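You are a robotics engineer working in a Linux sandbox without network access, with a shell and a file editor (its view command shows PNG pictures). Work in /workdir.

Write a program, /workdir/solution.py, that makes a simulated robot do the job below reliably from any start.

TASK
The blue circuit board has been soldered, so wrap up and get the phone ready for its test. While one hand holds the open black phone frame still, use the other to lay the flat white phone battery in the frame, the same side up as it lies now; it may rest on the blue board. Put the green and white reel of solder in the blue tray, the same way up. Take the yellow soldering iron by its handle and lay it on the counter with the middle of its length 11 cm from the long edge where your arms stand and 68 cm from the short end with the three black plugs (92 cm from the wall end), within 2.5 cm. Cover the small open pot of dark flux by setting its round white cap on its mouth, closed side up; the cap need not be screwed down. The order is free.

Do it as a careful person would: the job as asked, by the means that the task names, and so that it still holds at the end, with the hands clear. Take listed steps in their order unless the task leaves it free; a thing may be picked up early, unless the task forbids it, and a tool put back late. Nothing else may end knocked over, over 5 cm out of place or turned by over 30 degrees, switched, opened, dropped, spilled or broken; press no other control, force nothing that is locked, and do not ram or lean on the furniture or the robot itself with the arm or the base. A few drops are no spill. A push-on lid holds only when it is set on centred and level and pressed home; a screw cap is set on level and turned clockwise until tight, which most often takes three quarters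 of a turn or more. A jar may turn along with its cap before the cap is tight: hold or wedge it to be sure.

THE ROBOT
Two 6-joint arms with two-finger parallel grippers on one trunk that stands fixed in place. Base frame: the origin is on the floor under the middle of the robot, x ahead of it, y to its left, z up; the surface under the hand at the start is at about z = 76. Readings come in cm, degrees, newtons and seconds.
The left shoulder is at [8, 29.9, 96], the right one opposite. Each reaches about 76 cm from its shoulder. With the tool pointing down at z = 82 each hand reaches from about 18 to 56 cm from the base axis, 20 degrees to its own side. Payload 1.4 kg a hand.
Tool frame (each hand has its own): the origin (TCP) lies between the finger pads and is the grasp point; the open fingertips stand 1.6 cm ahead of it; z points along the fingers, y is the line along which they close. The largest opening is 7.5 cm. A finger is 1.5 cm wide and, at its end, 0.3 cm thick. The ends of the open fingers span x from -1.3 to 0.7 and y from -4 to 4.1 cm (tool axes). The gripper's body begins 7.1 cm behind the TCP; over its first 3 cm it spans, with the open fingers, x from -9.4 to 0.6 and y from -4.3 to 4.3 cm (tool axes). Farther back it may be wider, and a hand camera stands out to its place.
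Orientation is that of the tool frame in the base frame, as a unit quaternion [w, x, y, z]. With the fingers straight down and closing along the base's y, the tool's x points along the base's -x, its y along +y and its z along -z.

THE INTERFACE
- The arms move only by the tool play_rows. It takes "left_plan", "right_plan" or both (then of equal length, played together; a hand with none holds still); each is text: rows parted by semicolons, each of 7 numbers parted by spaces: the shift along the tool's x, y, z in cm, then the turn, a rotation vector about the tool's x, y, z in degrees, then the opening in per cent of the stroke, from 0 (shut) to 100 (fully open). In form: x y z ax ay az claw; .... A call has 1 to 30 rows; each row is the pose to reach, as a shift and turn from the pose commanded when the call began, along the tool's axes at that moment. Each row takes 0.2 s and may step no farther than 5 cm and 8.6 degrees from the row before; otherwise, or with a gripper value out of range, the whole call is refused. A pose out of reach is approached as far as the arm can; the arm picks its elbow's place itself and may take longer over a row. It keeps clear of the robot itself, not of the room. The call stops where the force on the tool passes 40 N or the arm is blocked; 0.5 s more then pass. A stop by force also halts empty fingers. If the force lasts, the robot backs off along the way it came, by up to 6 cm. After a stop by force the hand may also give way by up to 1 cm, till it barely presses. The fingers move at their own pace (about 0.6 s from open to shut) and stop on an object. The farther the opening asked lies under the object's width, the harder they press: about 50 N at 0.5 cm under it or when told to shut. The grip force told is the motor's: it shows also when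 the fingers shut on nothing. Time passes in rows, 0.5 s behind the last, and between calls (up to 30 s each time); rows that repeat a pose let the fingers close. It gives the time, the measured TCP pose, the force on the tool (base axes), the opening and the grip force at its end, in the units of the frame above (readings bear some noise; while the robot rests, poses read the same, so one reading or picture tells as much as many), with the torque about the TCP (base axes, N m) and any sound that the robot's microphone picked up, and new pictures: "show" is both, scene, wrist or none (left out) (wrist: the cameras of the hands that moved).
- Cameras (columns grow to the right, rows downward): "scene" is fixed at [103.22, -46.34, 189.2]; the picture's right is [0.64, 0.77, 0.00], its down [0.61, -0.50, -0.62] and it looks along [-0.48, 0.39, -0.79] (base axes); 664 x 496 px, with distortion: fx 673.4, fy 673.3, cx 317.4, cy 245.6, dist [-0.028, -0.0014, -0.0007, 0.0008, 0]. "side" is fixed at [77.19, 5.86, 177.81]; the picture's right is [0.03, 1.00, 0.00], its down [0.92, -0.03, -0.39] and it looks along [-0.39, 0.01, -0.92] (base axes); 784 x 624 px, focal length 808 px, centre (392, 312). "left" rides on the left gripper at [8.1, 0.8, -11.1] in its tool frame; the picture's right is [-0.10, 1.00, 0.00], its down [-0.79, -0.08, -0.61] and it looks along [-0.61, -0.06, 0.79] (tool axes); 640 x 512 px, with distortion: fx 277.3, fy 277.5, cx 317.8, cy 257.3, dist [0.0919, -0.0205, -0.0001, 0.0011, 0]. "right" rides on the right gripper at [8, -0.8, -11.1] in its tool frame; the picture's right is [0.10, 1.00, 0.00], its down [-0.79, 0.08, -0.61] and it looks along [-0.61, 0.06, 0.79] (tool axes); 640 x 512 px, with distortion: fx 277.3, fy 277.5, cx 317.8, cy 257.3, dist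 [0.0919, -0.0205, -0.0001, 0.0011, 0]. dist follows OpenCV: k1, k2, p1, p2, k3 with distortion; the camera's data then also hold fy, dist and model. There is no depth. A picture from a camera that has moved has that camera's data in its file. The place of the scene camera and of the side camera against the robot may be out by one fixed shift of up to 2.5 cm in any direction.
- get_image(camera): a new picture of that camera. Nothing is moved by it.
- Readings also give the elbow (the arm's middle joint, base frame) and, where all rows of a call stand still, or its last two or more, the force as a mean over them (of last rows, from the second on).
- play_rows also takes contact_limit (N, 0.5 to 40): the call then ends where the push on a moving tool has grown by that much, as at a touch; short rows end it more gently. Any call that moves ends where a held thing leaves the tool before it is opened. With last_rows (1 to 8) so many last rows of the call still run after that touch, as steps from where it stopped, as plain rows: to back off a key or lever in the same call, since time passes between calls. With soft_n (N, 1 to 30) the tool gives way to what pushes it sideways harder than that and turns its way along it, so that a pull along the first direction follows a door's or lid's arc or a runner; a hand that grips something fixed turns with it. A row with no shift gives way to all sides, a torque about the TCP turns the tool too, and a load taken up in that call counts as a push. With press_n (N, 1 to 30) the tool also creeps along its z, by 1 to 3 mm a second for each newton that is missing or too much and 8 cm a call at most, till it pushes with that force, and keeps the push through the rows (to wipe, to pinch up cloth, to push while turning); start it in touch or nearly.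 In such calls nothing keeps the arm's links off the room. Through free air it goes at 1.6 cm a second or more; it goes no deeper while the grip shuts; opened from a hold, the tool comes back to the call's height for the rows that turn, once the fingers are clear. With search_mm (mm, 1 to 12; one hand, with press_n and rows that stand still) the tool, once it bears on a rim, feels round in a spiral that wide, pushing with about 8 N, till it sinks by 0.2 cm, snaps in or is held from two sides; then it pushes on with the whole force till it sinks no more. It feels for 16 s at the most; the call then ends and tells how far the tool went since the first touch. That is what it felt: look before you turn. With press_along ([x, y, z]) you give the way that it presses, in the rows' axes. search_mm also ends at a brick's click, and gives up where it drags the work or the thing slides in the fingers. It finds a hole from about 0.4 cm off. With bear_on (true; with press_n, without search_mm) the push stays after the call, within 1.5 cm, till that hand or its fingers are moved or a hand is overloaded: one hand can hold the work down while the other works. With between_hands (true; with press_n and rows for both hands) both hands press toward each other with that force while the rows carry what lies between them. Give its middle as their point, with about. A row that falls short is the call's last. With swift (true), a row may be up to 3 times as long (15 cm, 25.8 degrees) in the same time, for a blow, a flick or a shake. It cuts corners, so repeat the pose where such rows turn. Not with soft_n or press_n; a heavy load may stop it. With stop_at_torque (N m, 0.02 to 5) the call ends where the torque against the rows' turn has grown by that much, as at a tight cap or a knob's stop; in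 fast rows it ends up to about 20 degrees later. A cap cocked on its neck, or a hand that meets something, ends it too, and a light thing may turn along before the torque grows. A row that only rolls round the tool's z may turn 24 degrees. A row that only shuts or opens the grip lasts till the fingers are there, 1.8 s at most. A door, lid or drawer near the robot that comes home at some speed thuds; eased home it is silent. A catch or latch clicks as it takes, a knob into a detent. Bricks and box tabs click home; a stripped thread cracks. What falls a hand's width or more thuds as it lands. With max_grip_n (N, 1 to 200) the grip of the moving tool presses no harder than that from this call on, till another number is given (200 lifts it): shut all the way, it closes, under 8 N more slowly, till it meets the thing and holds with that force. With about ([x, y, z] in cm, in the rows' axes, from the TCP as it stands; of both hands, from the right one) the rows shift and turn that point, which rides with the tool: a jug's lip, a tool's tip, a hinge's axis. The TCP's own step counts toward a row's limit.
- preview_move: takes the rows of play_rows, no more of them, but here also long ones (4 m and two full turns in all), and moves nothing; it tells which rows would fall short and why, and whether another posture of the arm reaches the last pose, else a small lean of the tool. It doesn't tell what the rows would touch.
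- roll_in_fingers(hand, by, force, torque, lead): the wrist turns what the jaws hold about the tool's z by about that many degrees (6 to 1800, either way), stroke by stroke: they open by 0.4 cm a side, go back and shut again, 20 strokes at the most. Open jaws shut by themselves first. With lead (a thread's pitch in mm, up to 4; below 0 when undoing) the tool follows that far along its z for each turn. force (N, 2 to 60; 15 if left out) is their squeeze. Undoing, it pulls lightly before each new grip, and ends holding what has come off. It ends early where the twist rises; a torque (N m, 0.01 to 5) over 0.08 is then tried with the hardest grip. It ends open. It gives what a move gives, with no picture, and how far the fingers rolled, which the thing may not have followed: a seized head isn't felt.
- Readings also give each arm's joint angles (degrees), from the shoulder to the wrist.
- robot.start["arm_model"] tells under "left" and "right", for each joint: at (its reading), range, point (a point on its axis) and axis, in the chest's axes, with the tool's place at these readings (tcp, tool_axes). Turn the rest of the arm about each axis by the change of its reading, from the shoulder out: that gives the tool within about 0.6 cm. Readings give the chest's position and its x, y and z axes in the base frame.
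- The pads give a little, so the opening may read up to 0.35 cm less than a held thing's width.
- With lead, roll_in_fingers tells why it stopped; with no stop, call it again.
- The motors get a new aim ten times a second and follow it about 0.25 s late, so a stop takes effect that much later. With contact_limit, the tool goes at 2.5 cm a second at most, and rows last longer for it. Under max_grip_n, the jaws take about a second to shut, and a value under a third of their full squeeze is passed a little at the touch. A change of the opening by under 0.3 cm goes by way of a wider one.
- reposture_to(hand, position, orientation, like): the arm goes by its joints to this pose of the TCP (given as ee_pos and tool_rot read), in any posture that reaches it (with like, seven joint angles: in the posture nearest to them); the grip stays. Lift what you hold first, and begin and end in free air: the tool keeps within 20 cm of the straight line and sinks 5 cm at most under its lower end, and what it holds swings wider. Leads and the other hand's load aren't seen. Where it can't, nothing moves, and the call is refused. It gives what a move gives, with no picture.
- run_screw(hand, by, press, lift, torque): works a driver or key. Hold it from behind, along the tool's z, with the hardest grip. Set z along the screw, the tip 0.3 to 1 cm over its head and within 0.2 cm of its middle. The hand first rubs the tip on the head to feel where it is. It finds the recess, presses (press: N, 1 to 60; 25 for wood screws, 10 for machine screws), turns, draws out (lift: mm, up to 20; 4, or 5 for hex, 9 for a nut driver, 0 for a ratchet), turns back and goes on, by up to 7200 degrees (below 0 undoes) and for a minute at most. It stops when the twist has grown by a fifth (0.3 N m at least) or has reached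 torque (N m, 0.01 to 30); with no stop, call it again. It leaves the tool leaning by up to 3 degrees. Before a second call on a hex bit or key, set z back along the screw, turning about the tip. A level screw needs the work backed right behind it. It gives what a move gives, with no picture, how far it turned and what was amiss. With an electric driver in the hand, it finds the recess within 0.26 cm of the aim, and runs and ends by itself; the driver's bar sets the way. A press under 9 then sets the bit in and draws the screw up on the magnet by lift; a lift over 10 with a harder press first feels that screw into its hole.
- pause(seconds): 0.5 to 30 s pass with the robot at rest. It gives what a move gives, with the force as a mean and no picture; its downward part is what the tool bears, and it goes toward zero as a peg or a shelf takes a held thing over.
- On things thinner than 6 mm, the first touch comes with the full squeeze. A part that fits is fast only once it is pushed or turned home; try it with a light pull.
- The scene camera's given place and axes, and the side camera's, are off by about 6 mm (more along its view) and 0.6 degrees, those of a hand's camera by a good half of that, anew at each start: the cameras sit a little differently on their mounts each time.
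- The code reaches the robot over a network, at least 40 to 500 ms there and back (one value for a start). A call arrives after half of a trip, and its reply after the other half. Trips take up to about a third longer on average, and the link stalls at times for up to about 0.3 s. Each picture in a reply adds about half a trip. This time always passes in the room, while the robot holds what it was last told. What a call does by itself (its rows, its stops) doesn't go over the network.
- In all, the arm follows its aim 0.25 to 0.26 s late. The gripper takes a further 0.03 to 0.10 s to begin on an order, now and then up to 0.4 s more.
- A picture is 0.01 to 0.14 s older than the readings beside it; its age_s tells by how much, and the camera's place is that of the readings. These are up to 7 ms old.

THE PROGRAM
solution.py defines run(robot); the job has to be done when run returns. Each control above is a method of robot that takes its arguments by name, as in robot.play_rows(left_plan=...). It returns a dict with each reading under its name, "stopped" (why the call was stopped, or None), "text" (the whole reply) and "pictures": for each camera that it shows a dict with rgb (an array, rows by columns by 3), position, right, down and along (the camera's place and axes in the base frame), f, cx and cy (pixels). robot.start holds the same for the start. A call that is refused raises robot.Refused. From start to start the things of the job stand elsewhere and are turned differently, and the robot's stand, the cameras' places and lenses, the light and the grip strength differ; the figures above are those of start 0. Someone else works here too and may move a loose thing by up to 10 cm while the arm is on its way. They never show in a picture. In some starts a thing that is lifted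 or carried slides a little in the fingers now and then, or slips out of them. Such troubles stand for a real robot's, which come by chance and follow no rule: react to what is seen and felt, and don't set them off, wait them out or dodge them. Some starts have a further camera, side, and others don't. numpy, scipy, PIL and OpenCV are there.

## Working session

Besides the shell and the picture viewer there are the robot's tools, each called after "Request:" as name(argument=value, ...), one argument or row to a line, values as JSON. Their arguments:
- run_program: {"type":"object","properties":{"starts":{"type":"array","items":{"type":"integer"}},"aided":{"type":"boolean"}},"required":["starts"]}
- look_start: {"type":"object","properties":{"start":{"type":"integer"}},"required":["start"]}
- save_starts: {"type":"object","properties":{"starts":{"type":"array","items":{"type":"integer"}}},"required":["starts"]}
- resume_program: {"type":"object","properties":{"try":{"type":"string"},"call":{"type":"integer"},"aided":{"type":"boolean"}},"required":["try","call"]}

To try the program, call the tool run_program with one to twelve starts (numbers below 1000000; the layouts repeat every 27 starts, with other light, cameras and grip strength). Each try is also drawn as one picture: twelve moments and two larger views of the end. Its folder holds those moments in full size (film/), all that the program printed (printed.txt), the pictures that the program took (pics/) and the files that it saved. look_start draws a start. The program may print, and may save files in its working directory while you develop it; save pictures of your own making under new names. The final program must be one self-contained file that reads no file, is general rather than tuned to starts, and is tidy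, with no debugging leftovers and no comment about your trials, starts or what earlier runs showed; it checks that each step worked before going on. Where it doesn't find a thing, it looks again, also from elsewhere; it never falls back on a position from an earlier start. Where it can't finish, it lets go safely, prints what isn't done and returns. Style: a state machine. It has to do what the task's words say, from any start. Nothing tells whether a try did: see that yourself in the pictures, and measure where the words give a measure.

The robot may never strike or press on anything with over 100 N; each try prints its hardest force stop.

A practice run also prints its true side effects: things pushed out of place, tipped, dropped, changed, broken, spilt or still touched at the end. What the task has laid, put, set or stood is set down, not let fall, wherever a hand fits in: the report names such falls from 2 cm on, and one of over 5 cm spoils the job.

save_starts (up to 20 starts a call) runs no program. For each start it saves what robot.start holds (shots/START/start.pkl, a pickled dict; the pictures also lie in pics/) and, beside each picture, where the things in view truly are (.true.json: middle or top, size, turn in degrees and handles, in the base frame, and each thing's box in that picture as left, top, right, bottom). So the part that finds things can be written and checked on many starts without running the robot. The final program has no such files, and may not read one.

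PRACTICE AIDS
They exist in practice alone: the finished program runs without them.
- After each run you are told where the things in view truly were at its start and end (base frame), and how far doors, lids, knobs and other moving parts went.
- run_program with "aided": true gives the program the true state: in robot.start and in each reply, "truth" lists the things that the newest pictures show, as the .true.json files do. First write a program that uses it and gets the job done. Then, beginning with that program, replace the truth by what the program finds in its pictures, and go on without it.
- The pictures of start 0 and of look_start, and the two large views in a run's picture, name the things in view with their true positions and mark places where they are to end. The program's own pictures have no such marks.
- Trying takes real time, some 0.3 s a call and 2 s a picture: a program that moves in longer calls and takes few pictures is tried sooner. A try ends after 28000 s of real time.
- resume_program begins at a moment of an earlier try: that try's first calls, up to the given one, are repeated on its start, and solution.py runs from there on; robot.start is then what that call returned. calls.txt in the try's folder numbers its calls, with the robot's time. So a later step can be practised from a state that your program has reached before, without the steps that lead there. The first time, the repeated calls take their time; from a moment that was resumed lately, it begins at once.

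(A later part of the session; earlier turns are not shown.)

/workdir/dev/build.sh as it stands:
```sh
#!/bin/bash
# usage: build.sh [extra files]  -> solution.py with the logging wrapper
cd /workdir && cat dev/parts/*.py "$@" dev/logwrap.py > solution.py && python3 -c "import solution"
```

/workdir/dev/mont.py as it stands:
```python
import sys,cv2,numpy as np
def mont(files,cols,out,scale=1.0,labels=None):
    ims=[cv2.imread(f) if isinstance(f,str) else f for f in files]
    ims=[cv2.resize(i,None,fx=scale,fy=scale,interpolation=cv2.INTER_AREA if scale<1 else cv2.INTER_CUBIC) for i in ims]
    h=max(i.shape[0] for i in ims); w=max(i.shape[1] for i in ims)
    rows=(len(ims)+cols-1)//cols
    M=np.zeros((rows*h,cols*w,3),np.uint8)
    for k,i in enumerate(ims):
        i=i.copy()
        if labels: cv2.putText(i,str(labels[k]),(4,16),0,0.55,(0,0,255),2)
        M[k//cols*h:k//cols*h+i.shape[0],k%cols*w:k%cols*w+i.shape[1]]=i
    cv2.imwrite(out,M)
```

```bash
cd /workdir; cat dev/parts/70_job.py
```

```text
# ---------------------------------------------------------------- the four chores

def find(kind, views, centre, radius, base=0.0):
    """Pose of a thing in these views, or None."""
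    score, place = kind.search(views, centre, radius, base)
    dbg("   find", kind.name, score, place[:3, 3], yaw_of(place))  # DBG
    if score < kind.least:
        return None
    place = fit_rim(kind, place, views) if kind.rim else place
    dbg("        fit", place[:3, 3], yaw_of(place)) if kind.rim else None  # DBG
    return place


def confirm(kind, place, view, slack):
    """Make sure from close by that a thing still lies where it was seen."""
    score, seen = kind.search([view], place[:2, 3], slack + 1.5, place[2, 3] - COUNTER)
    turned = abs(wrap(yaw_of(seen) - yaw_of(place), kind.period)) if kind.period else 0
    dbg("   confirm", kind.name, score, (seen - place)[:2, 3], turned)  # DBG
    if score < 0.4 * kind.least or apart(seen, place) > slack or turned > 12:
        raise Trouble(f"the {kind.name} is no longer where it was")


class Ground:
    """What lies on the counter around a point."""

    def __init__(self, views, point, radius):
        self.grid = Grid.around(point, radius, 0.15)
        self.found = traits(*mosaic(views, self.grid, 0.3), self.grid)

    def share(self, trait, points):
        return self.found[trait][self.grid.cell(points)].mean()


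def patch(xs, ys):
    return np.array([(x, y, 0) for x in xs for y in ys])


class Chore:
    """One thing to be carried to its goal by one hand."""

    kind = target = None  # the thing, and what it is to end in or on
    side, force, lean = "left", 15, 28
    hover = 0.0  # of the fingertips over the thing's base; at 0 they feel for it
    lift, slack = 3.0, 0.8  # how high it is carried, and how far a close look may place it from a look from above

    def __init__(self, job):
        self.places, self.job = job.places, job
        self.arm = getattr(job.rig, self.side)
        self.tries, self.done = 0, False

    def grips(self):
        """Ways to take the thing: offset along it, turn of the hand against it, its width there, and a cost."""
        yaw = yaw_of(self.places[self.kind])
        return [(0, turned - yaw, 2 * self.kind.body.half[0], (turned / 90) ** 2) for turned in range(-60, 61, 20)]

    def goals(self):
        """Poses in which the thing may end, each with a cost."""
        raise NotImplementedError

    def fulfilled(self):
        raise NotImplementedError

    def see(self, views, kind):
        """Pose of the thing or its target in these views, or None."""
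        return find(kind, views, self.places[kind][:2, 3], 13)

    def round_goals(self, base):
        place, target = self.places[self.kind], self.places[self.target]
        return [(flat_pose(*target[:2, 3], yaw_of(place) + turned, target[2, 3] + base), 0) for turned in range(-60, 61, 20)]


class LayIron(Chore):
    kind, force, lean, hover, slack = IRON, 35, 30, 0.4, 3.5
    wish = "lay the soldering iron at its place on the counter"

    @property
    def spot(self):
        return self.job.corner @ pose((11, 68, 0))

    def grips(self):
        return [(offset, turned, 2.0, abs(offset + 1) / 3) for offset in (-1, -2.5, -4) for turned in (0, 180)]

    def goals(self):
        """Across the counter, tip to the front, the iron has most room and its cord hardly moves."""
        ground = Ground(sum(self.job.overview.values(), []), self.spot[:2, 3], 16)
        outline = patch(np.linspace(-13.5, 13.5, 40), (-1.5, 0, 1.5))
        goals = []
        for yaw in range(130, 250, 10):
            for aside in (-1, 0, 1):
                goal = self.spot @ flat_pose(0, 0, yaw, 0) @ pose((0, aside, 0))
                points = apply(goal, outline)
                points = points[apply(np.linalg.inv(self.job.corner), points)[:, 0] > 1]
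                taken = ground.share("dark", points) + ground.share("blue", points)
                goals.append((goal, 25 * taken + ((yaw - 190) / 25) ** 2 + 0.6 * abs(aside)))
        return goals

    def fulfilled(self):
        return apart(self.places[IRON], self.spot) < 1.8


class StowReel(Chore):
    kind, target, side, force, hover, lift, slack = REEL, TRAY, "right", 20, 0.7, 3.6, 1.0
    wish = "put the reel of solder in the tray"

    def goals(self):
        return self.round_goals(0.4)

    def fulfilled(self):
        x, y, z = (np.linalg.inv(self.places[TRAY]) @ self.places[REEL])[:3, 3]
        return abs(x) < 2.0 and abs(y) < 5.0 and z < 1.0


class FitBattery(Chore):
    kind, target, lean = BATTERY, FRAME, 26
    wish = "lay the battery in the phone frame while the other hand holds it"
    frame_was_held = False

    @property
    def frame(self):
        """The frame's pose, with x pointing away from the hand that holds it."""
        frame = self.places[FRAME]
        return frame if frame[1, 0] > 0 else frame @ flat_pose(0, 0, 180, 0)

    def grips(self):
        across = [(offset, turned, 4.5, offset ** 2 / 2) for offset in (0, -0.7, 0.7, -1.4, 1.4) for turned in (0, 180)]
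        return across + [(0, turned, 6.3, 1.5) for turned in (90, 270)]

    def goals(self):
        iron = apply(np.linalg.inv(self.frame) @ self.places[IRON], patch(np.linspace(-13, 13, 27), [0]))
        if FRAME.body.distance(iron[:, 0], iron[:, 1]).min() < 0:
            raise Trouble("the iron lies over the frame")
        return [(self.frame @ flat_pose(1.6, 0, yaw, 0.5), 0) for yaw in (0, 180)]

    def fulfilled(self):
        battery = np.linalg.inv(self.frame) @ self.places[BATTERY]
        corners = apply(battery, patch(*np.outer(BATTERY.body.half, (-1, 1))))
        return self.frame_was_held and (np.abs(corners[:, :2]) < (7.2, 3.7)).all() and battery[2, 3] < 1.0


class CoverPot(Chore):
    kind, target, lift, slack = CAP, POT, 7.5, 0.6
    wish = "cover the flux pot with its cap"
    SEAT = 4.2  # height of the cap's lower edge when it sits on the pot

    def see(self, views, kind):
        on_pot = find(CAP, views, self.places[POT][:2, 3], 1.2, self.SEAT)
        if on_pot is not None:
            return on_pot if kind is CAP else self.places[POT]
        return super().see(views, kind)

    def goals(self):
        return self.round_goals(self.SEAT)

    def fulfilled(self):
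        cap, pot = self.places[CAP], self.places[POT]
        return apart(cap, pot) < 1.0 and abs(cap[2, 3] - pot[2, 3] - self.SEAT) < 0.3


class Plan:
    """How a chore's thing is taken and where it is put: the easiest way that keeps clear of other things."""

    def __init__(self, chore, views):
        self.chore, self.cost = chore, np.inf
        self.place = place = chore.places[chore.kind]
        ground, goals = Ground(views, place[:2, 3], 10), sorted(chore.goals(), key=lambda goal: goal[1])
        for offset, turned, width, cost in chore.grips():
            gap = min(width + 1.8, STROKE)
            seat = place @ flat_pose(offset, 0, turned, 0)
            for side in (-1, 1):
                swept = patch(np.linspace(-1.0, 0.8, 10), side * np.linspace(width / 2 + 0.3, gap / 2 + 0.6, 7))
                cost += 12 * ground.share("no white", apply(seat, swept))
            for lean in (20, 24, 28, 32, 35, 38):
                pick = hand_pose(seat[:3, 3] + (0, 0, chore.hover), yaw_of(seat), lean)
                self.consider(pick, width, gap, goals, cost + ((lean - chore.lean) / 10) ** 2)
        if self.cost == np.inf:
            raise Trouble(f"no grip on the {chore.kind.name} is in reach")
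        dbg("   plan", self.cost, "heading", heading(self.pick), heading(self.goal @ np.linalg.inv(place) @ self.pick), "lean", np.degrees(np.arccos(-self.pick[2, 2])), "width", self.width, "goal", self.goal[:3, 3], yaw_of(self.goal))  # DBG

    def effort(self, hand, gap):
        if abs(heading(hand)) > 118:
            return np.inf
        room = np.inf
        if POT in self.chore.places and self.chore.target is not POT:
            rim = POT.body.outline(1.0)[0]
            room = clearance(hand, gap, apply(self.chore.places[POT], np.array([(*xy, z) for xy in rim for z in (2, 3.5, 4.7)])))
        return strain(self.chore.arm, hand) + 30 * ramp(room, 1.2, 0) ** 2

    def consider(self, pick, width, gap, goals, cost):
        if cost < self.cost:
            cost += self.effort(pick, gap)
        for goal, extra in goals:
            put = goal @ np.linalg.inv(self.place) @ pick
            total = cost + extra + ((heading(put) - heading(pick)) / 200) ** 2
            if self.chore.target is FRAME and (np.linalg.inv(self.chore.frame) @ put)[0, 0] < -0.5:
                continue  # the camera would stand where the other hand is
            if total < self.cost and (total := total + self.effort(put, width + 1)) < self.cost:
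                self.cost, self.pick, self.goal, self.width, self.gap = total, pick, goal, width, gap


# ---------------------------------------------------------------- the state machine

# Tool position, yaw and lean of the left and of the right hand for the pictures that take in the whole counter.
SURVEY = (
    (((40, 32, 98), 0, 0), ((40, -16, 98), 0, 0)),
    (((49, 36, 95), 0, 6), ((49, -16, 94), 20, 10)),
    (((54, 36, 91), 10, 20), ((47, -6, 91), 65, 20)),
    (((49, 22, 92), 55, 10), ((50, -24, 91), 0, 15)),
    (((47, 32, 91), -65, 15), ((55, -34, 93), 0, 20)),
    (((48, 14, 94), -20, 9), ((47, -30, 94), -45, 5)),
    (((55, 10, 91), -25, 25), ((46, -56, 94), -25, 8)),
    (((41, 13, 96), 0, 1), ((38, -48, 98), -15, 0)),
)
SURVEY_SHIFTS = ((0, 0, 0), (-3, 2, 2), (1, -2, -1))
MOST_TRIES = 6


class Job:
    """Each state is a method that returns the next state."""

    def __init__(self, robot):
        self.rig = Rig(robot)
        self.places, self.overview, self.corner = {}, {}, None
        self.chores = [chore(self) for chore in (LayIron, StowReel, FitBattery, CoverPot)]
        self.chore = self.plan = self.views = self.in_hand = None
        self.surveys, self.reviews, self.calibrated = 0, 0, False

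    def run(self):
        state = self.survey
        while state:
            dbg(state.__name__, self.chore.kind.name if self.chore else "")  # DBG
            try:
                state = state()
            except Trouble as trouble:
                print(f"{state.__name__}: {trouble}")
                state = self.recover if state not in (self.recover, self.finish) else self.finish if state == self.recover else None

    def survey(self):
        """Look over the whole counter: calibrate the arms on it, then find its corner and the things."""
        rig, shift = self.rig, SURVEY_SHIFTS[self.surveys % len(SURVEY_SHIFTS)]
        self.surveys += 1
        if self.surveys > 8:
            return self.finish
        views = [rig.move({arm: shifted(tool_pose(*spot), *shift) for arm, spot in zip(rig.arms, spots)}, look=True)
                 for spots in SURVEY]
        self.overview = {arm: list(own) for arm, own in zip(rig.arms, zip(*views))}
        if not self.calibrated:
            if not all(calibrate(arm, own) for arm, own in self.overview.items()):
                return self.survey
            join(rig.right, self.overview[rig.right], self.overview[rig.left])
            self.calibrated = True
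            dbg("   errors", *[repr(arm.errors.tolist()) for arm in rig.arms])  # DBG
        if self.corner is None:
            self.corner = counter_corner(self.overview[rig.right])
            dbg("   corner", self.corner is not None and apply(self.corner, np.array([11, 68, 0])))  # DBG
        for chore in self.chores:
            for kind in filter(None, () if chore.done else (chore.kind, chore.target)):
                place = find(kind, self.overview[chore.arm], (53, 25 if chore.side == "left" else -26), 28)
                if place is not None:
                    self.places[kind] = place
        if (self.corner is None or len(self.places) < 7) and self.surveys < len(SURVEY_SHIFTS):
            return self.survey
        return self.choose

    def choose(self):
        for self.chore in self.chores:
            known = all(kind in self.places for kind in filter(None, (self.chore.kind, self.chore.target)))
            if known and self.corner is not None and not self.chore.done and self.chore.tries <= MOST_TRIES:
                for arm in self.rig.arms:
                    if arm is not self.chore.arm:
                        self.rig.park(arm)
                return self.locate
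        return self.review

    def look_down(self, arm, place):
        self.rig.rise(arm, TRAVEL)
        arm.opening = 100.0
        return [self.rig.go(arm, viewpoint(arm, place[:3, 3], aside), look=True) for aside in (6, -6)]

    def locate(self):
        """Look at the thing and its target from above. This also tells whether the chore is done."""
        chore, seen_from = self.chore, None
        for kind in filter(None, (chore.target, chore.kind)):
            for _ in range(2):
                if seen_from is None or apart(seen_from, self.places[kind]) > 4:
                    seen_from = self.places[kind]
                    self.views = self.look_down(chore.arm, seen_from)
                place = chore.see(self.views, kind)
                if place is None:
                    chore.tries += 1
                    return self.survey
                self.places[kind] = place
                if apart(seen_from, place) <= 4:
                    break
        chore.done = chore.fulfilled()
        chore.tries += not chore.done
        return self.choose if chore.done or chore.tries > MOST_TRIES else self.approach

    def approach(self):
        rig, chore, arm = self.rig, self.chore, self.chore.arm
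        self.plan = plan = Plan(chore, self.views)
        arm.opening = 100 * plan.gap / STROKE
        rig.go(arm, at_height(plan.pick, max(TRAVEL, plan.pick[2, 3] + 6)))
        confirm(chore.kind, plan.place, rig.go(arm, shifted(plan.pick, z=3.8), 0.5, look=True), chore.slack)
        return self.grasp

    def grasp(self):
        rig, chore, arm, plan = self.rig, self.chore, self.chore.arm, self.plan
        height = rig.touch(arm, plan.pick, -0.2 if chore.hover else 0.8)
        dbg("   height", height)  # DBG
        if height > 0.7:
            raise Trouble(f"the fingers met something beside the {chore.kind.name}")
        self.views = [rig.grip(arm, 0, chore.force, look=True)]
        dbg("   gap", arm.gap)  # DBG
        if not plan.width - 0.55 < arm.gap < plan.width + 0.35:
            raise Trouble(f"the fingers did not close on the {chore.kind.name}")
        self.in_hand = np.linalg.inv(arm.tool) @ plan.place
        self.in_hand[1, 3] = 0
        plan.pick = arm.tool
        return self.lift

    @property
    def put(self):
        return self.plan.goal @ np.linalg.inv(self.in_hand)

    def check_load(self):
        if self.chore.arm.gap < self.plan.width - 0.8:
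            raise Trouble(f"the {self.chore.kind.name} slipped out of the fingers")

    def lift(self):
        chore, plan = self.chore, self.plan
        lift = chore.lift
        way = np.linspace(plan.place[:2, 3], plan.goal[:2, 3], 20)
        if POT in self.places and np.linalg.norm(way - self.places[POT][:2, 3], axis=1).min() < 6.5:
            lift = max(lift, POT.height + 1.6)
        self.rig.rise(chore.arm, plan.pick[2, 3] + max(COUNTER + lift - plan.place[2, 3], 2))
        self.check_load()
        return self.hold if chore.target is FRAME else self.carry

    def hold(self):
        """With the battery waiting beside the frame, the other hand presses the frame's near corner down."""
        rig, frame, arm = self.rig, self.chore.frame, self.rig.right
        rig.go(rig.left, at_height(shifted(self.put, *10 * frame[:3, 0]), rig.left.tool[2, 3]), 0.6)
        self.check_load()
        spot = apply(frame, np.array([-6.6, 2.3, FRAME.height]))
        press = min((hand_pose(spot, yaw_of(frame) - turned, lean) for turned in (15, 30, 45) for lean in (30, 34, 38)),
                    key=lambda hand: strain(arm, hand) + (np.degrees(np.arccos(-hand[2, 2])) - 32) ** 2 / 100)
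        confirm(FRAME, frame, rig.go(arm, at_height(press, TRAVEL), look=True), 1.3)
        arm.opening = 0.0
        rig.go(arm, shifted(press, z=3.5), 0.3)
        height, _ = rig.lower(arm, press, 0.8, push=2.3)
        dbg("   height", height, arm.force)  # DBG
        if not -0.45 < height < 1.0:
            raise Trouble("the fingers missed the frame")
        self.chore.frame_was_held = True
        return self.carry

    def carry(self):
        rig, chore, arm = self.rig, self.chore, self.chore.arm
        view = rig.go(arm, at_height(self.put, arm.tool[2, 3]), 0.6, look=True)
        self.check_load()
        if chore.target in (TRAY, POT):
            box = patch(*np.outer(chore.kind.body.half, (-1, 1)))
            view.hide(apply(arm.tool @ self.in_hand, np.r_[box, box + (0, 0, chore.kind.height)]), 2)
            confirm(chore.target, self.places[chore.target], view, 0.6 if chore.target is POT else 1.5)
        return self.set_down

    def let_go(self, arm):
        self.rig.grip(arm, arm.gap + 1.2)
        self.in_hand = None
        self.rig.rise(arm, max(TRAVEL, arm.tool[2, 3] + 4))

    def set_down(self):
        rig, chore, arm = self.rig, self.chore, self.chore.arm
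        height = rig.touch(arm, self.put, 1.0)
        dbg("   height", height)  # DBG
        self.check_load()
        if not -1.0 < height < 1.5:
            raise Trouble(f"the {chore.kind.name} did not come to rest where it should")
        self.places[chore.kind] = self.plan.goal
        self.let_go(arm)
        if chore.target is FRAME:
            rig.park(rig.right)
        return self.locate

    def recover(self):
        """Put back what is still in the hand, and draw both hands back."""
        rig, chore = self.rig, self.chore
        if self.in_hand is not None:
            arm, pick = chore.arm, self.plan.pick
            if arm.gap > self.plan.width - 0.8:
                rig.rise(arm, max(self.put[2, 3], pick[2, 3]) + 2.5)
                rig.go(arm, at_height(pick, arm.tool[2, 3]), 0.6)
                rig.touch(arm, pick, 1.0)
            self.places[chore.kind] = at_height(arm.tool @ self.in_hand, COUNTER)
            self.let_go(arm)
        for arm in rig.arms:
            if arm.opening == 0 and arm.gap > 0.5:
                self.let_go(arm)
            rig.rise(arm, TRAVEL)
        return self.choose if self.calibrated else self.survey

    def review(self):
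        """Look at everything once more, as a later chore may have disturbed an earlier one."""
        self.reviews += 1
        if self.reviews > 1:
            return self.finish
        for chore in self.chores[:-1]:
            chore.done = False
        return self.choose

    def finish(self):
        for arm in self.rig.arms:
            self.rig.park(arm)
        for chore in self.chores:
            if not chore.done:
                print("Not done:", chore.wish)
        return None


def run(robot):
    Job(robot).run()
```

```bash
cd /workdir; dev/build.sh; cat dev/off.py dev/pics.py dev/p1.py; ls runs
```

```text
import sys,pickle,time,glob,os,importlib.util
import numpy as np,cv2
np.set_printoptions(precision=2,suppress=True,linewidth=220)
src=''.join(open(f).read() for f in sorted(glob.glob('/workdir/dev/parts/*.py')))
open('/workdir/dev/sol_built.py','w').write(src+'\ndef dbg(*v): pass\n')
sys.path.insert(0,'/workdir/dev')
from sol_built import *
import sol_built as S
from mont import mont
def load(run):
    L=pickle.load(open(run+'/log.pkl','rb'))
    for n,k,o in L:
        for p in o['pictures'].values():
            if p['rgb'].ndim<3: p['rgb']=cv2.imdecode(p['rgb'],1)
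    return L
def truth(L,upto=None):
    T={}
    for n,k,o in L[:upto]:
        for t in o.get('truth') or []:
            if 'centre' in t: T[t['name']]=t
    return T
def mkviews(L,lo=1,hi=None,arms=None):
    arms=arms or {s:Arm(s,L[0][2]) for s in('left','right')};V=[]
    for i,(n,k,o) in list(enumerate(L))[:hi]:
        if 'left_ee_pos' in o:
            for a in arms.values(): a.update(o)
        if i>=lo:
            for c,p in o['pictures'].items():
                if c in arms: V.append(View(arms[c],p));V[-1].i=i
    return arms,V
def u8(rgb): return np.uint8(np.clip(rgb[...,::-1]*210,0,255)).copy()
# usage: pics.py run [call indices...]  -> lists picture calls, or makes a montage dev/m.png
import sys; sys.path.insert(0,'/workdir/dev')
from off import *
L=load(sys.argv[1])
if len(sys.argv)==2:
    print(' '.join('%d%s'%(i,''.join(c[0] for c in o['pictures'])) for i,(n,k,o) in enumerate(L) if o['pictures']))
else:
    ims=[];lab=[]
    for a in sys.argv[2:]:
        i=int(a.rstrip('lrs'))
        for c,p in L[i][2]['pictures'].items():
            if a[-1].isdigit() or a[-1]==c[0]: ims.append(p['rgb'][...,::-1]);lab.append('%d %s'%(i,c))
    cols=min(len(ims),2 if len(ims)<=4 else 3 if len(ims)<=9 else 4)
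    mont(ims,cols,'/workdir/dev/m.png',{1:1.5,2:1,3:0.75,4:0.6}[cols],lab)
# offline check of find + plan on survey data
import sys; sys.path.insert(0,'/workdir/dev')
from t2 import *
S.dbg=lambda *v: print(*[x.round(2) if isinstance(x,np.ndarray) else '%.2f'%x if isinstance(x,(float,np.floating)) else x for x in v]) if 'plan' in v[0] else None
for run in sys.argv[1:]:
    L,arms,V=cached(run,9);print(run)
    class Rb: start=L[0][2]
    J=Job(Rb);J.rig.left,J.rig.right=J.rig.arms=list(arms.values())
    J.overview={a:[v for v in V if v.arm is a] for a in arms.values()};J.corner=counter_corner(J.overview[J.rig.right])
    for c in J.chores:
        c.arm=arms[c.side]
        for k in filter(None,(c.kind,c.target)): J.places[k]=find(k,J.overview[c.arm],(53,25 if c.side=='left' else -26),28)
    for c in J.chores:
        t=time.time()
        try: p=Plan(c,J.overview[c.arm]);J.places[c.kind]=p.goal if c.kind is IRON else J.places[c.kind]
        except Trouble as e: print('  ',e)
        print('      %.1fs view leans'%(time.time()-t),[round(np.degrees(np.arccos(-viewpoint(c.arm,p.place[:3,3],a)[2,2]))) for a in (6,-6)],'offset',(np.linalg.inv(p.place)@p.pick@np.r_[GRIP_POINT,1])[:2])
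003_start0
004_start0
005_start0
005_start22
005_start3
006_start0
006_start1
006_start10
006_start5
006_start7
006_start8
007_start0
008_start1
008_start2
009_start0
```

Request:
run_program(
  starts=[0,1],
  aided=true,
)

```text
start 0: the program ran to its end; ended at 1102 s after 788 calls; force stops 0; side effects: port board was pushed out of place; phone frame was pushed out of place; picture: runs/010_start0/film.png
truly, at the start (base frame, cm): phone frame middle [49.5, 18.5, 76.3], turned -92.0 degrees; white phone battery middle [45.3, 33.0, 76.3], turned 71.0 degrees; solder reel middle [52.3, -28.6, 77.5], turned 61.0 degrees; blue parts tray top [45.5, -12.0, 76.3], turned -90.0 degrees; yellow soldering iron middle [58.3, 10.1, 77.1], turned 121.0 degrees; repair counter top [54.0, 23.0, 76.0], turned -90.0 degrees; white flux pot cap middle [44.8, 44.0, 76.5], turned -90.0 degrees; small flux pot middle [55.6, 32.9, 78.3], turned -78.0 degrees; blue parts tray middle [45.5, -12.0, 76.8], turned -90.0 degrees; warmer key middle [63.7, -30.2, 81.6], slid to -0.0 (shut 0.0, open 0.2); steel pry rod middle [60.8, -20.5, 76.3], turned -108.0 degrees; metal shield plate middle [55.2, -7.5, 76.5], turned -128.0 degrees; screen warmer middle [66.2, -39.5, 79.3], turned -90.0 degrees; white wall charger middle [62.0, -12.7, 77.1], turned -105.0 degrees; glass screen guard middle [56.7, -7.0, 76.1], turned -151.0 degrees; black back cover middle [57.4, -7.1, 76.3], turned -128.0 degrees
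truly, at the end (base frame, cm): phone frame middle [48.3, 11.0, 76.3], turned -102.0 degrees; white phone battery middle [44.9, 33.5, 76.3], turned 72.0 degrees; solder reel middle [52.0, -29.7, 77.5], turned 71.0 degrees; blue parts tray top [45.5, -12.0, 76.3], turned -90.0 degrees; yellow soldering iron middle [51.2, 0.6, 77.2], turned -168.0 degrees; repair counter top [54.0, 23.0, 76.0], turned -90.0 degrees; white flux pot cap middle [44.8, 44.0, 76.5], turned -90.0 degrees; small flux pot middle [55.6, 32.9, 78.3], turned -78.0 degrees; yellow cord middle [47.7, 36.0, 76.9]; green precision screwdriver middle [52.4, 42.9, 76.6], turned -34.0 degrees; long black lead middle [55.7, 47.2, 77.5]; black speaker module middle [58.5, 26.8, 76.2], turned -77.0 degrees; cream cord middle [51.6, 52.5, 77.4]; thin black wire middle [59.0, 41.4, 77.2]; blue parts tray middle [45.5, -12.0, 76.8], turned -90.0 degrees; blue circuit board middle [49.0, 12.7, 76.4], turned -106.0 degrees
truly, parts that move: warmer key slides from 0 (shut) to 2 (open) mm: -0 at the start, -0 to -0 on the way, -0 at the end
       lower [-0.29 -0.01  2.7 ] lag 0.00 ang 0.95
[739]       lower [0.23 0.05 2.62] lag 0.92 ang 0.49
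[740]       lower [0.5  0.09 2.54] lag 1.85 ang 1.39
[741]       lower [0.54 0.1  2.45] lag 2.75 ang 1.60
[742]    height 2.45
grasp: the fingers met something beside the cap
[742] recover cap
[744] choose cap
[745] locate cap
[747]    find cap 0.14 [58.69 32.7  80.2 ] 0.00
[747]    find pot 0.47 [57.07 33.59 76.  ] 0.00
[747]         fit [56.88 33.49 76.12] 0.00
[749]    find cap 0.15 [58.46 33.75 80.2 ] 0.00
[749]    find cap 0.48 [62.11 42.96 76.  ] 0.00
[749]         fit [62.2  42.99 76.  ] 0.00
[751]    find cap 0.06 [55.62 32.63 80.2 ] 0.00
[751]    find cap 0.59 [57.84 43.73 76.  ] 0.00
[751]         fit [57.96 43.84 75.91] 0.00
[751] choose cap
[751] review cap
[751] choose cap
[752] locate iron
[754]    find iron 0.87 [50.48 -0.07 76.  ] -165.38
[754] approach iron
[754]    plan 13.42 heading 14.62 10.30 lean 32.00 width 2.00 goal [52.    0.97 76.  ] -169.70
[756]    confirm iron 0.76 [1.21 0.61] 1.02
[756] grasp iron
[757]       lower [ 0.26 -0.02  3.25] lag 0.58 ang 0.39
[758]       lower [0.03 0.13 2.21] lag 0.00 ang 0.24
[759]       lower [0.13 0.05 1.36] lag 0.00 ang 0.24
[760]       lower [-0.06  0.13  0.9 ] lag 0.00 ang 0.32
[761]       lower [-0.01  0.07  0.55] lag 0.00 ang 0.28
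[762]       lower [ 0.05 -0.02  0.33] lag 0.00 ang 0.21
[763]       lower [ 0.07 -0.    0.08] lag 0.00 ang 0.21
[764]    height 0.08
[765]    gap 2.13
[765] lift iron
[767] carry iron
[768] set_down iron
[769]       lower [ 0.28 -0.28  3.43] lag 0.99 ang 1.31
[770]       lower [ 0.22 -0.16  3.12] lag 1.68 ang 1.02
[771]       lower [-0.09  0.04  1.85] lag 0.00 ang 0.32
[772]       lower [ 0.13 -0.01  1.47] lag 0.27 ang 0.11
[773]       lower [ 0.1  -0.09  1.11] lag 0.00 ang 0.22
[774]       lower [ 0.09 -0.    0.86] lag 0.00 ang 0.10
[775]       lower [-0.04  0.06  0.51] lag 0.00 ang 0.14
[776]       lower [-0.02  0.04  0.42] lag 0.21 ang 0.05
[777]       lower [-0.02  0.04  0.39] lag 0.48 ang 0.11
[778]       lower [-0.03  0.02  0.38] lag 0.77 ang 0.11
[779]       lower [-0.    0.02  0.35] lag 1.04 ang 0.11
[780]       lower [ 0.04 -0.01  0.33] lag 1.33 ang 0.36
[781]    height 0.33
[784] locate iron
[786]    find iron 0.87 [52.11  0.54 76.  ] -168.94
[786] choose iron
[786] review cap
[786] finish cap
Not done: put the reel of solder in the tray
Not done: lay the battery in the phone frame while the other hand holds it
Not done: cover the flux pot with its cap

start 1: the program ran to its end; ended at 674 s after 468 calls; force stops 0; side effects: phone frame was pushed out of place; picture: runs/010_start1/film.png
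truly, at the start (base frame, cm): phone frame middle [44.5, 13.5, 76.3], turned -92.0 degrees; white phone battery middle [41.9, 27.9, 76.3], turned -134.0 degrees; solder reel middle [44.5, -34.3, 77.5], turned -101.0 degrees; blue parts tray top [40.5, -17.0, 76.3], turned -90.0 degrees; yellow soldering iron middle [53.3, 5.1, 77.1], turned 121.0 degrees; repair counter top [49.0, 18.0, 76.0], turned -90.0 degrees; white flux pot cap middle [39.8, 39.0, 76.5], turned -90.0 degrees; small flux pot middle [53.7, 31.0, 78.3], turned -82.0 degrees; yellow cord middle [41.9, 34.0, 76.7]; blue circuit board middle [45.1, 14.9, 76.4], turned -94.0 degrees; blue parts tray middle [40.5, -17.0, 76.8], turned -90.0 degrees; tiny port board middle [49.3, 16.3, 76.1], turned -90.0 degrees; green precision screwdriver middle [48.0, 38.2, 76.6], turned -25.0 degrees; black speaker module middle [53.5, 21.8, 76.2], turned -77.0 degrees; metal shield plate middle [50.2, -12.5, 76.5], turned -128.0 degrees; green charging board middle [55.2, 23.7, 76.1], turned -58.0 degrees
truly, at the end (base frame, cm): phone frame middle [44.9, 5.8, 76.3], turned -103.0 degrees; white phone battery middle [45.6, 9.4, 76.8], turned 74.0 degrees; solder reel middle [39.7, -16.4, 77.9], turned -102.0 degrees; blue parts tray top [40.5, -17.0, 76.3], turned -90.0 degrees; yellow soldering iron middle [45.1, -6.3, 77.1], turned -173.0 degrees; repair counter top [49.0, 18.0, 76.0], turned -90.0 degrees; white flux pot cap middle [39.8, 39.0, 76.5], turned -90.0 degrees; small flux pot middle [53.7, 31.0, 78.3], turned -82.0 degrees; yellow cord middle [42.4, 31.3, 76.8]; green precision screwdriver middle [48.0, 38.2, 76.6], turned -25.0 degrees; cream cord middle [46.6, 47.5, 77.4]; long black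 lead middle [50.5, 42.5, 76.8]; grey adapter middle [51.8, 46.6, 78.8], turned -106.0 degrees; thin black wire middle [52.8, 38.2, 76.2]; blue parts tray middle [40.5, -17.0, 76.8], turned -90.0 degrees; warmer key middle [58.7, -35.2, 81.6], slid to -0.0 (shut 0.0, open 0.2)
truly, parts that move: warmer key slides from 0 (shut) to 2 (open) mm: -0 at the start, -0 to -0 on the way, -0 at the end
.  ] 0.00
[424]         fit [54.28 35.59 76.04] -0.00
[424] approach cap
[424]    plan 9.34 heading 60.00 40.00 lean 28.00 width 3.45 goal [53.39 30.76 80.43] -20.00
[426]    confirm cap 0.34 [-0.78  0.42] 0
approach: the cap is no longer where it was
[426] recover cap
[428] choose cap
[429] locate cap
[431]    find cap 0.06 [52.33 29.86 80.2 ] 0.00
[431]    find pot 0.89 [53.56 30.81 76.  ] 0.00
[431]         fit [53.6  30.8  75.91] -0.00
[433]    find cap 0.27 [54.62 28.96 80.2 ] 0.00
[433]         fit [54.59 28.95 80.29] -0.00
[435]    find cap 0.13 [54.6  29.38 80.2 ] 0.00
[435]    find cap 0.65 [54.3  35.43 76.  ] 0.00
[435]         fit [54.31 35.48 75.91] -0.00
[435] approach cap
[435]    plan 8.72 heading -60.00 -40.00 lean 28.00 width 3.45 goal [53.6  30.8  80.11] 20.00
[437]    confirm cap 0.56 [0.28 0.92] 0
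approach: the cap is no longer where it was
[437] recover cap
[439] choose cap
[440] locate cap
[442]    find cap 0.13 [54.42 29.66 80.2 ] 0.00
[442]    find pot 0.89 [53.5  30.84 76.  ] 0.00
[442]         fit [53.4  30.76 76.24] 0.00
[444]    find cap 0.24 [54.3 28.8 80.2] 0.00
[444]         fit [54.29 28.78 80.37] 0.00
[446]    find cap 0.10 [53.5 28.9 80.2] 0.00
[446]    find cap 0.64 [54.27 35.48 76.  ] 0.00
[446]         fit [54.26 35.52 75.88] -0.00
[446] approach cap
[446]    plan 8.80 heading -60.00 -40.00 lean 28.00 width 3.45 goal [53.4  30.76 80.44] 20.00
[448]    confirm cap 0.54 [0.28 0.78] 0
approach: the cap is no longer where it was
[448] recover cap
[450] choose cap
[451] locate cap
[453]    find cap 0.14 [54.36 29.68 80.2 ] 0.00
[453]    find pot 0.89 [53.5  30.79 76.  ] 0.00
[453]         fit [53.4  30.74 76.23] 0.00
[455]    find cap 0.25 [54.26 28.74 80.2 ] 0.00
[455]         fit [54.28 28.76 80.29] 0.00
[457]    find cap 0.04 [52.82 29.78 80.2 ] 0.00
[457]    find cap 0.66 [54.7  35.64 76.  ] 0.00
[457]         fit [54.6  35.62 75.98] -0.00
[457] choose cap
[457] review cap
[457] choose cap
[458] locate iron
[460]    find iron 0.87 [44.17 -6.93 76.  ] -175.06
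[460] choose iron
[461] locate reel
[463]    find tray 0.55 [ 39.97 -16.95  76.  ] -0.73
[463]    find reel 0.75 [ 40.3  -16.77  76.  ] 0.00
[463]         fit [ 40.13 -16.83  76.45] 0.00
[463] choose reel
[464] locate battery
[466]    find frame 0.38 [44.59  5.49 76.  ] 76.55
[466]    find battery 0.64 [45.38  8.94 76.  ] 73.89
[466]         fit [45.26  9.22 76.83] 73.65
[466] choose battery
[466] review cap
[466] finish cap
Not done: cover the flux pot with its cap
```

```bash
cd /workdir; grep -v "lower" runs/010_start0/printed.txt | cut -c1-150 | head -150
```

```text
[0] survey 
[8]    errors [-0.0003701150074919188, 0.010270107402575718, -0.008304809836415596, -0.037158745684631525, 0.021043707120821684, 0.0020142321721433078
[8]    corner [52.    0.97 76.  ]
[8]    find iron 0.93 [59.59 10.65 76.  ] 120.75
[8]    find reel 0.80 [ 52.42 -27.84  76.  ] 0.00
[8]         fit [ 52.38 -27.88  76.05] 0.00
[8]    find tray 0.82 [ 46.83 -11.59  76.  ] 0.73
[8]    find battery 0.67 [46.47 33.4  76.  ] 71.05
[8]         fit [46.48 33.42 76.01] 71.34
[8]    find frame 0.46 [50.84 18.84 76.  ] 88.77
[8]    find cap 0.88 [45.9  44.48 76.  ] 0.00
[8]         fit [45.94 44.53 76.01] 0.00
[8]    find pot 0.90 [56.9 33.4 76. ] 0.00
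[8]         fit [56.87 33.33 76.05] 0.00
[8] choose 
[9] locate iron
[11]    find iron 0.41 [55.56 12.44 76.  ] 119.73
[13]    find iron 0.92 [59.57 10.69 76.  ] 121.77
[13] approach iron
[13]    plan 7.58 heading -58.23 10.30 lean 32.00 width 2.00 goal [52.    0.97 76.  ] -169.70
[15]    confirm iron 0.91 [ 1.27 -1.01] 0.00
[15] grasp iron
[23]    height 0.12
[24]    gap 1.53
[24] lift iron
[26] carry iron
[27] set_down iron
[40]    height 0.16
[43] locate iron
[45]    find iron 0.91 [51.87  0.96 76.  ] -170.98
[45] choose iron
[46] locate reel
[48]    find tray 0.79 [ 46.84 -11.58  76.  ] -0.73
[50]    find reel 0.82 [ 52.35 -27.85  76.  ] 0.00
[50]         fit [ 52.25 -27.87  76.18] 0.00
[50] approach reel
[50]    plan 0.57 heading -40.00 -20.00 lean 28.00 width 5.40 goal [ 46.84 -11.58  76.4 ] 20.00
[52]    confirm reel 0.67 [ 0.17 -0.04] 0
[52] grasp reel
[61]    height -0.01
[62]    gap 5.20
[62] lift reel
[64] carry reel
[65]    confirm tray 0.22 [0.17 2.99] 20.39
carry: the tray is no longer where it was
[65] recover reel
[82] choose reel
[83] locate reel
[85]    find tray 0.76 [ 46.74 -11.44  76.  ] -0.73
[87]    find reel 0.82 [ 51.9  -28.47  76.  ] 0.00
[87]         fit [ 51.84 -28.46  76.13] 0.00
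[87] approach reel
[87]    plan 0.56 heading -40.00 -20.00 lean 28.00 width 5.40 goal [ 46.74 -11.44  76.4 ] 20.00
[89]    confirm reel 0.69 [ 0.17 -0.04] 0
[89] grasp reel
[98]    height 0.08
[99]    gap 5.14
[99] lift reel
[101] carry reel
[102]    confirm tray 0.24 [0.23 3.29] 19.66
carry: the tray is no longer where it was
[102] recover reel
[120] choose reel
[121] locate reel
[123]    find tray 0.74 [ 46.75 -11.43  76.  ] -0.73
[125]    find reel 0.82 [ 51.75 -28.73  76.  ] 0.00
[125]         fit [ 51.64 -28.71  76.22] 0.00
[125] approach reel
[125]    plan 0.40 heading -40.00 -20.00 lean 28.00 width 5.40 goal [ 46.75 -11.43  76.4 ] 20.00
[127]    confirm reel 0.69 [0.11 0.05] 0
[127] grasp reel
[136]    height -0.23
[137]    gap 5.08
[137] lift reel
[139] carry reel
[140]    confirm tray 0.23 [0.23 3.17] 20.39
carry: the tray is no longer where it was
[140] recover reel
[157] choose reel
[158] locate reel
[160]    find tray 0.74 [ 46.76 -11.42  76.  ] 0.00
[162]    find reel 0.82 [ 51.74 -28.72  76.  ] 0.00
[162]         fit [ 51.67 -28.75  76.2 ] 0.00
[162] approach reel
[162]    plan 0.54 heading -40.00 -20.00 lean 28.00 width 5.40 goal [ 46.76 -11.42  76.4 ] 20.00
[164]    confirm reel 0.71 [0.11 0.11] 0
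[164] grasp reel
[173]    height 0.12
[174]    gap 5.04
[174] lift reel
[176] carry reel
[177]    confirm tray 0.23 [0.23 2.93] 16.75
carry: the tray is no longer where it was
[177] recover reel
[193] choose reel
[194] locate reel
[196]    find tray 0.73 [ 46.77 -11.41  76.  ] -0.73
[198]    find reel 0.80 [ 51.96 -28.84  76.  ] 0.00
[198]         fit [ 51.86 -28.86  76.14] 0.00
[198] approach reel
[198]    plan 0.49 heading -40.00 -20.00 lean 28.00 width 5.40 goal [ 46.77 -11.41  76.4 ] 20.00
[200]    confirm reel 0.69 [0.11 0.05] 0
[200] grasp reel
[209]    height -0.08
[210]    gap 5.08
[210] lift reel
[212] carry reel
[213]    confirm tray 0.23 [0.23 2.63] 17.48
carry: the tray is no longer where it was
[213] recover reel
[230] choose reel
[231] locate reel
[233]    find tray 0.75 [ 46.78 -11.4   76.  ] -0.73
[235]    find reel 0.81 [ 52.04 -28.9   76.  ] 0.00
[235]         fit [ 51.91 -28.93  76.18] 0.00
[235] approach reel
[235]    plan 0.65 heading -40.00 -20.00 lean 28.00 width 5.40 goal [ 46.78 -11.4   76.4 ] 20.00
[237]    confirm reel 0.70 [ 0.11 -0.1 ] 0
[237] grasp reel
[246]    height -0.28
[247]    gap 5.08
[247] lift reel
[249] carry reel
[250]    confirm tray 0.24 [0.17 3.47] 21.85
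carry: the tray is no longer where it was
[250] recover reel
[266] choose reel
[267] locate reel
[269]    find tray 0.73 [ 46.8 -11.5  76. ] -0.73
[271]    find reel 0.82 [ 51.91 -29.1   76.  ] 0.00
[271]         fit [ 51.8  -29.1   76.18] 0.00
[271] choose reel
[272] locate battery
[274]    find frame 0.47 [50.92 18.77 76.  ] 89.42
[276]    find battery 0.60 [46.36 33.37 76.  ] 71.05
[276]         fit [46.38 33.36 76.06] 71.36
[276] approach battery
[276]    plan 1.89 heading 71.36 -90.58 lean 24.00 width 4.50 goal [50.94 20.37 76.5 ] -90.58
[278]    confirm battery 0.59 [0.14 0.26] 0.32
[278] grasp battery
[291]    height 0.11
[292]    gap 4.46
[292] lift battery
[294] hold battery
[297]    confirm frame 0.28 [0.29 0.69] 1.93
[314]    height 0.18 [3.1 3.3 4.8]
[314] carry battery
[315] set_down battery
set_down: the hand was hindered on its way down
[316] recover battery
```

View /workdir/runs/010_start0/film.png

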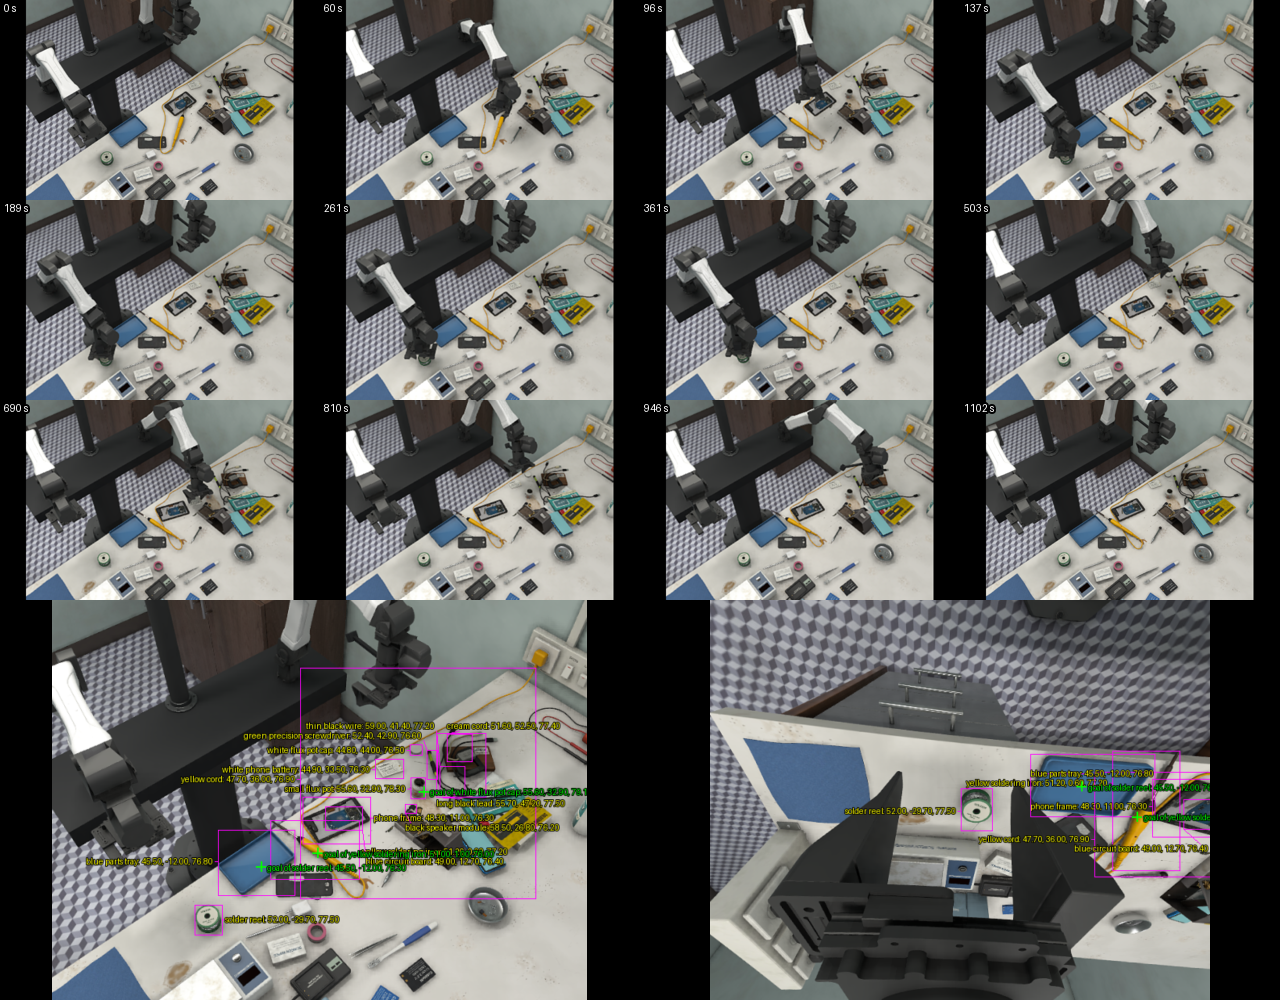

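```bash
cd /workdir; awk '/^\[292\]/,/^\[345\]/' runs/010_start0/printed.txt | cut -c1-150; grep -v "lower" runs/010_start0/printed.txt | awk '/^\[345\]/,0' | cut -c1-130 | head -90; python3 dev/pics.py runs/010_start0 65 297 315 278
```

```text
[292]    gap 4.46
[292] lift battery
[294] hold battery
[297]    confirm frame 0.28 [0.29 0.69] 1.93
[299]       lower [0.08 0.1  2.8 ] lag 0.00 ang 0.35
[300]       lower [-0.06 -0.15  1.66] lag 0.00 ang 0.24
[301]       lower [-0.15 -0.2   1.11] lag 0.00 ang 0.56
[302]       lower [-0.05  0.06  0.7 ] lag 0.00 ang 0.30
[303]       lower [0.12 0.01 0.55] lag 0.14 ang 0.22
[304]       lower [0.14 0.15 0.56] lag 0.46 ang 0.44
[305]       lower [0.09 0.06 0.29] lag 0.00 ang 0.31
[306]       lower [0.06 0.08 0.26] lag 0.27 ang 0.31
[307]       lower [0.1  0.19 0.23] lag 0.54 ang 0.72
[308]       lower [0.15 0.16 0.25] lag 0.86 ang 0.68
[309]       lower [0.13 0.17 0.21] lag 1.12 ang 0.59
[310]       lower [0.2  0.29 0.2 ] lag 1.41 ang 0.59
[311]       lower [0.22 0.33 0.22] lag 1.73 ang 0.87
[312]       lower [0.31 0.28 0.2 ] lag 2.01 ang 0.97
[313]       lower [0.25 0.34 0.15] lag 2.26 ang 0.83
[314]       lower [0.32 0.27 0.18] lag 2.59 ang 1.10
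[314]    height 0.18 [3.1 3.3 4.8]
[314] carry battery
[315] set_down battery
[316]       lower [0.74 2.31 3.24] lag 1.05 ang 2.35
set_down: the hand was hindered on its way down
[316] recover battery
[319]       lower [ 0.64 -0.04  2.66] lag 0.81 ang 1.67
[320]       lower [0.06 0.07 1.95] lag 0.00 ang 0.41
[321]       lower [-0.16  0.09  1.04] lag 0.00 ang 0.16
[322]       lower [-0.02  0.08  0.81] lag 0.00 ang 0.25
[323]       lower [-0.17  0.09  0.36] lag 0.00 ang 0.28
[324]       lower [-0.15  0.    0.33] lag 0.27 ang 0.38
[325]       lower [0.31 0.09 0.24] lag 0.49 ang 0.77
[326]       lower [ 0.17  0.07 -0.01] lag 0.00 ang 0.39
[327]       lower [ 0.16  0.09 -0.02] lag 0.29 ang 0.39
[328]       lower [ 0.16  0.1  -0.03] lag 0.58 ang 0.37
[329]       lower [ 0.16  0.08 -0.04] lag 0.87 ang 0.37
[330]       lower [ 0.16  0.02 -0.05] lag 1.16 ang 0.38
[336] choose battery
[337] locate battery
[339]    find frame 0.46 [51.51 16.36 76.  ] 77.84
[341]    find battery 0.59 [45.73 33.65 76.  ] 70.33
[341]         fit [45.74 33.63 76.1 ] 70.68
[341] approach battery
[341]    plan 2.32 heading -19.32 -12.16 lean 24.00 width 6.30 goal [51.85 17.92 76.5 ] 77.84
[343]    confirm battery 0.44 [0.05 0.14] 0.37
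[343] grasp battery
[344]       lower [-0.03 -0.08  3.62] lag 0.00 ang 0.56
[345]       lower [-0.12 -0.05  2.34] lag 0.00 ang 0.42
```

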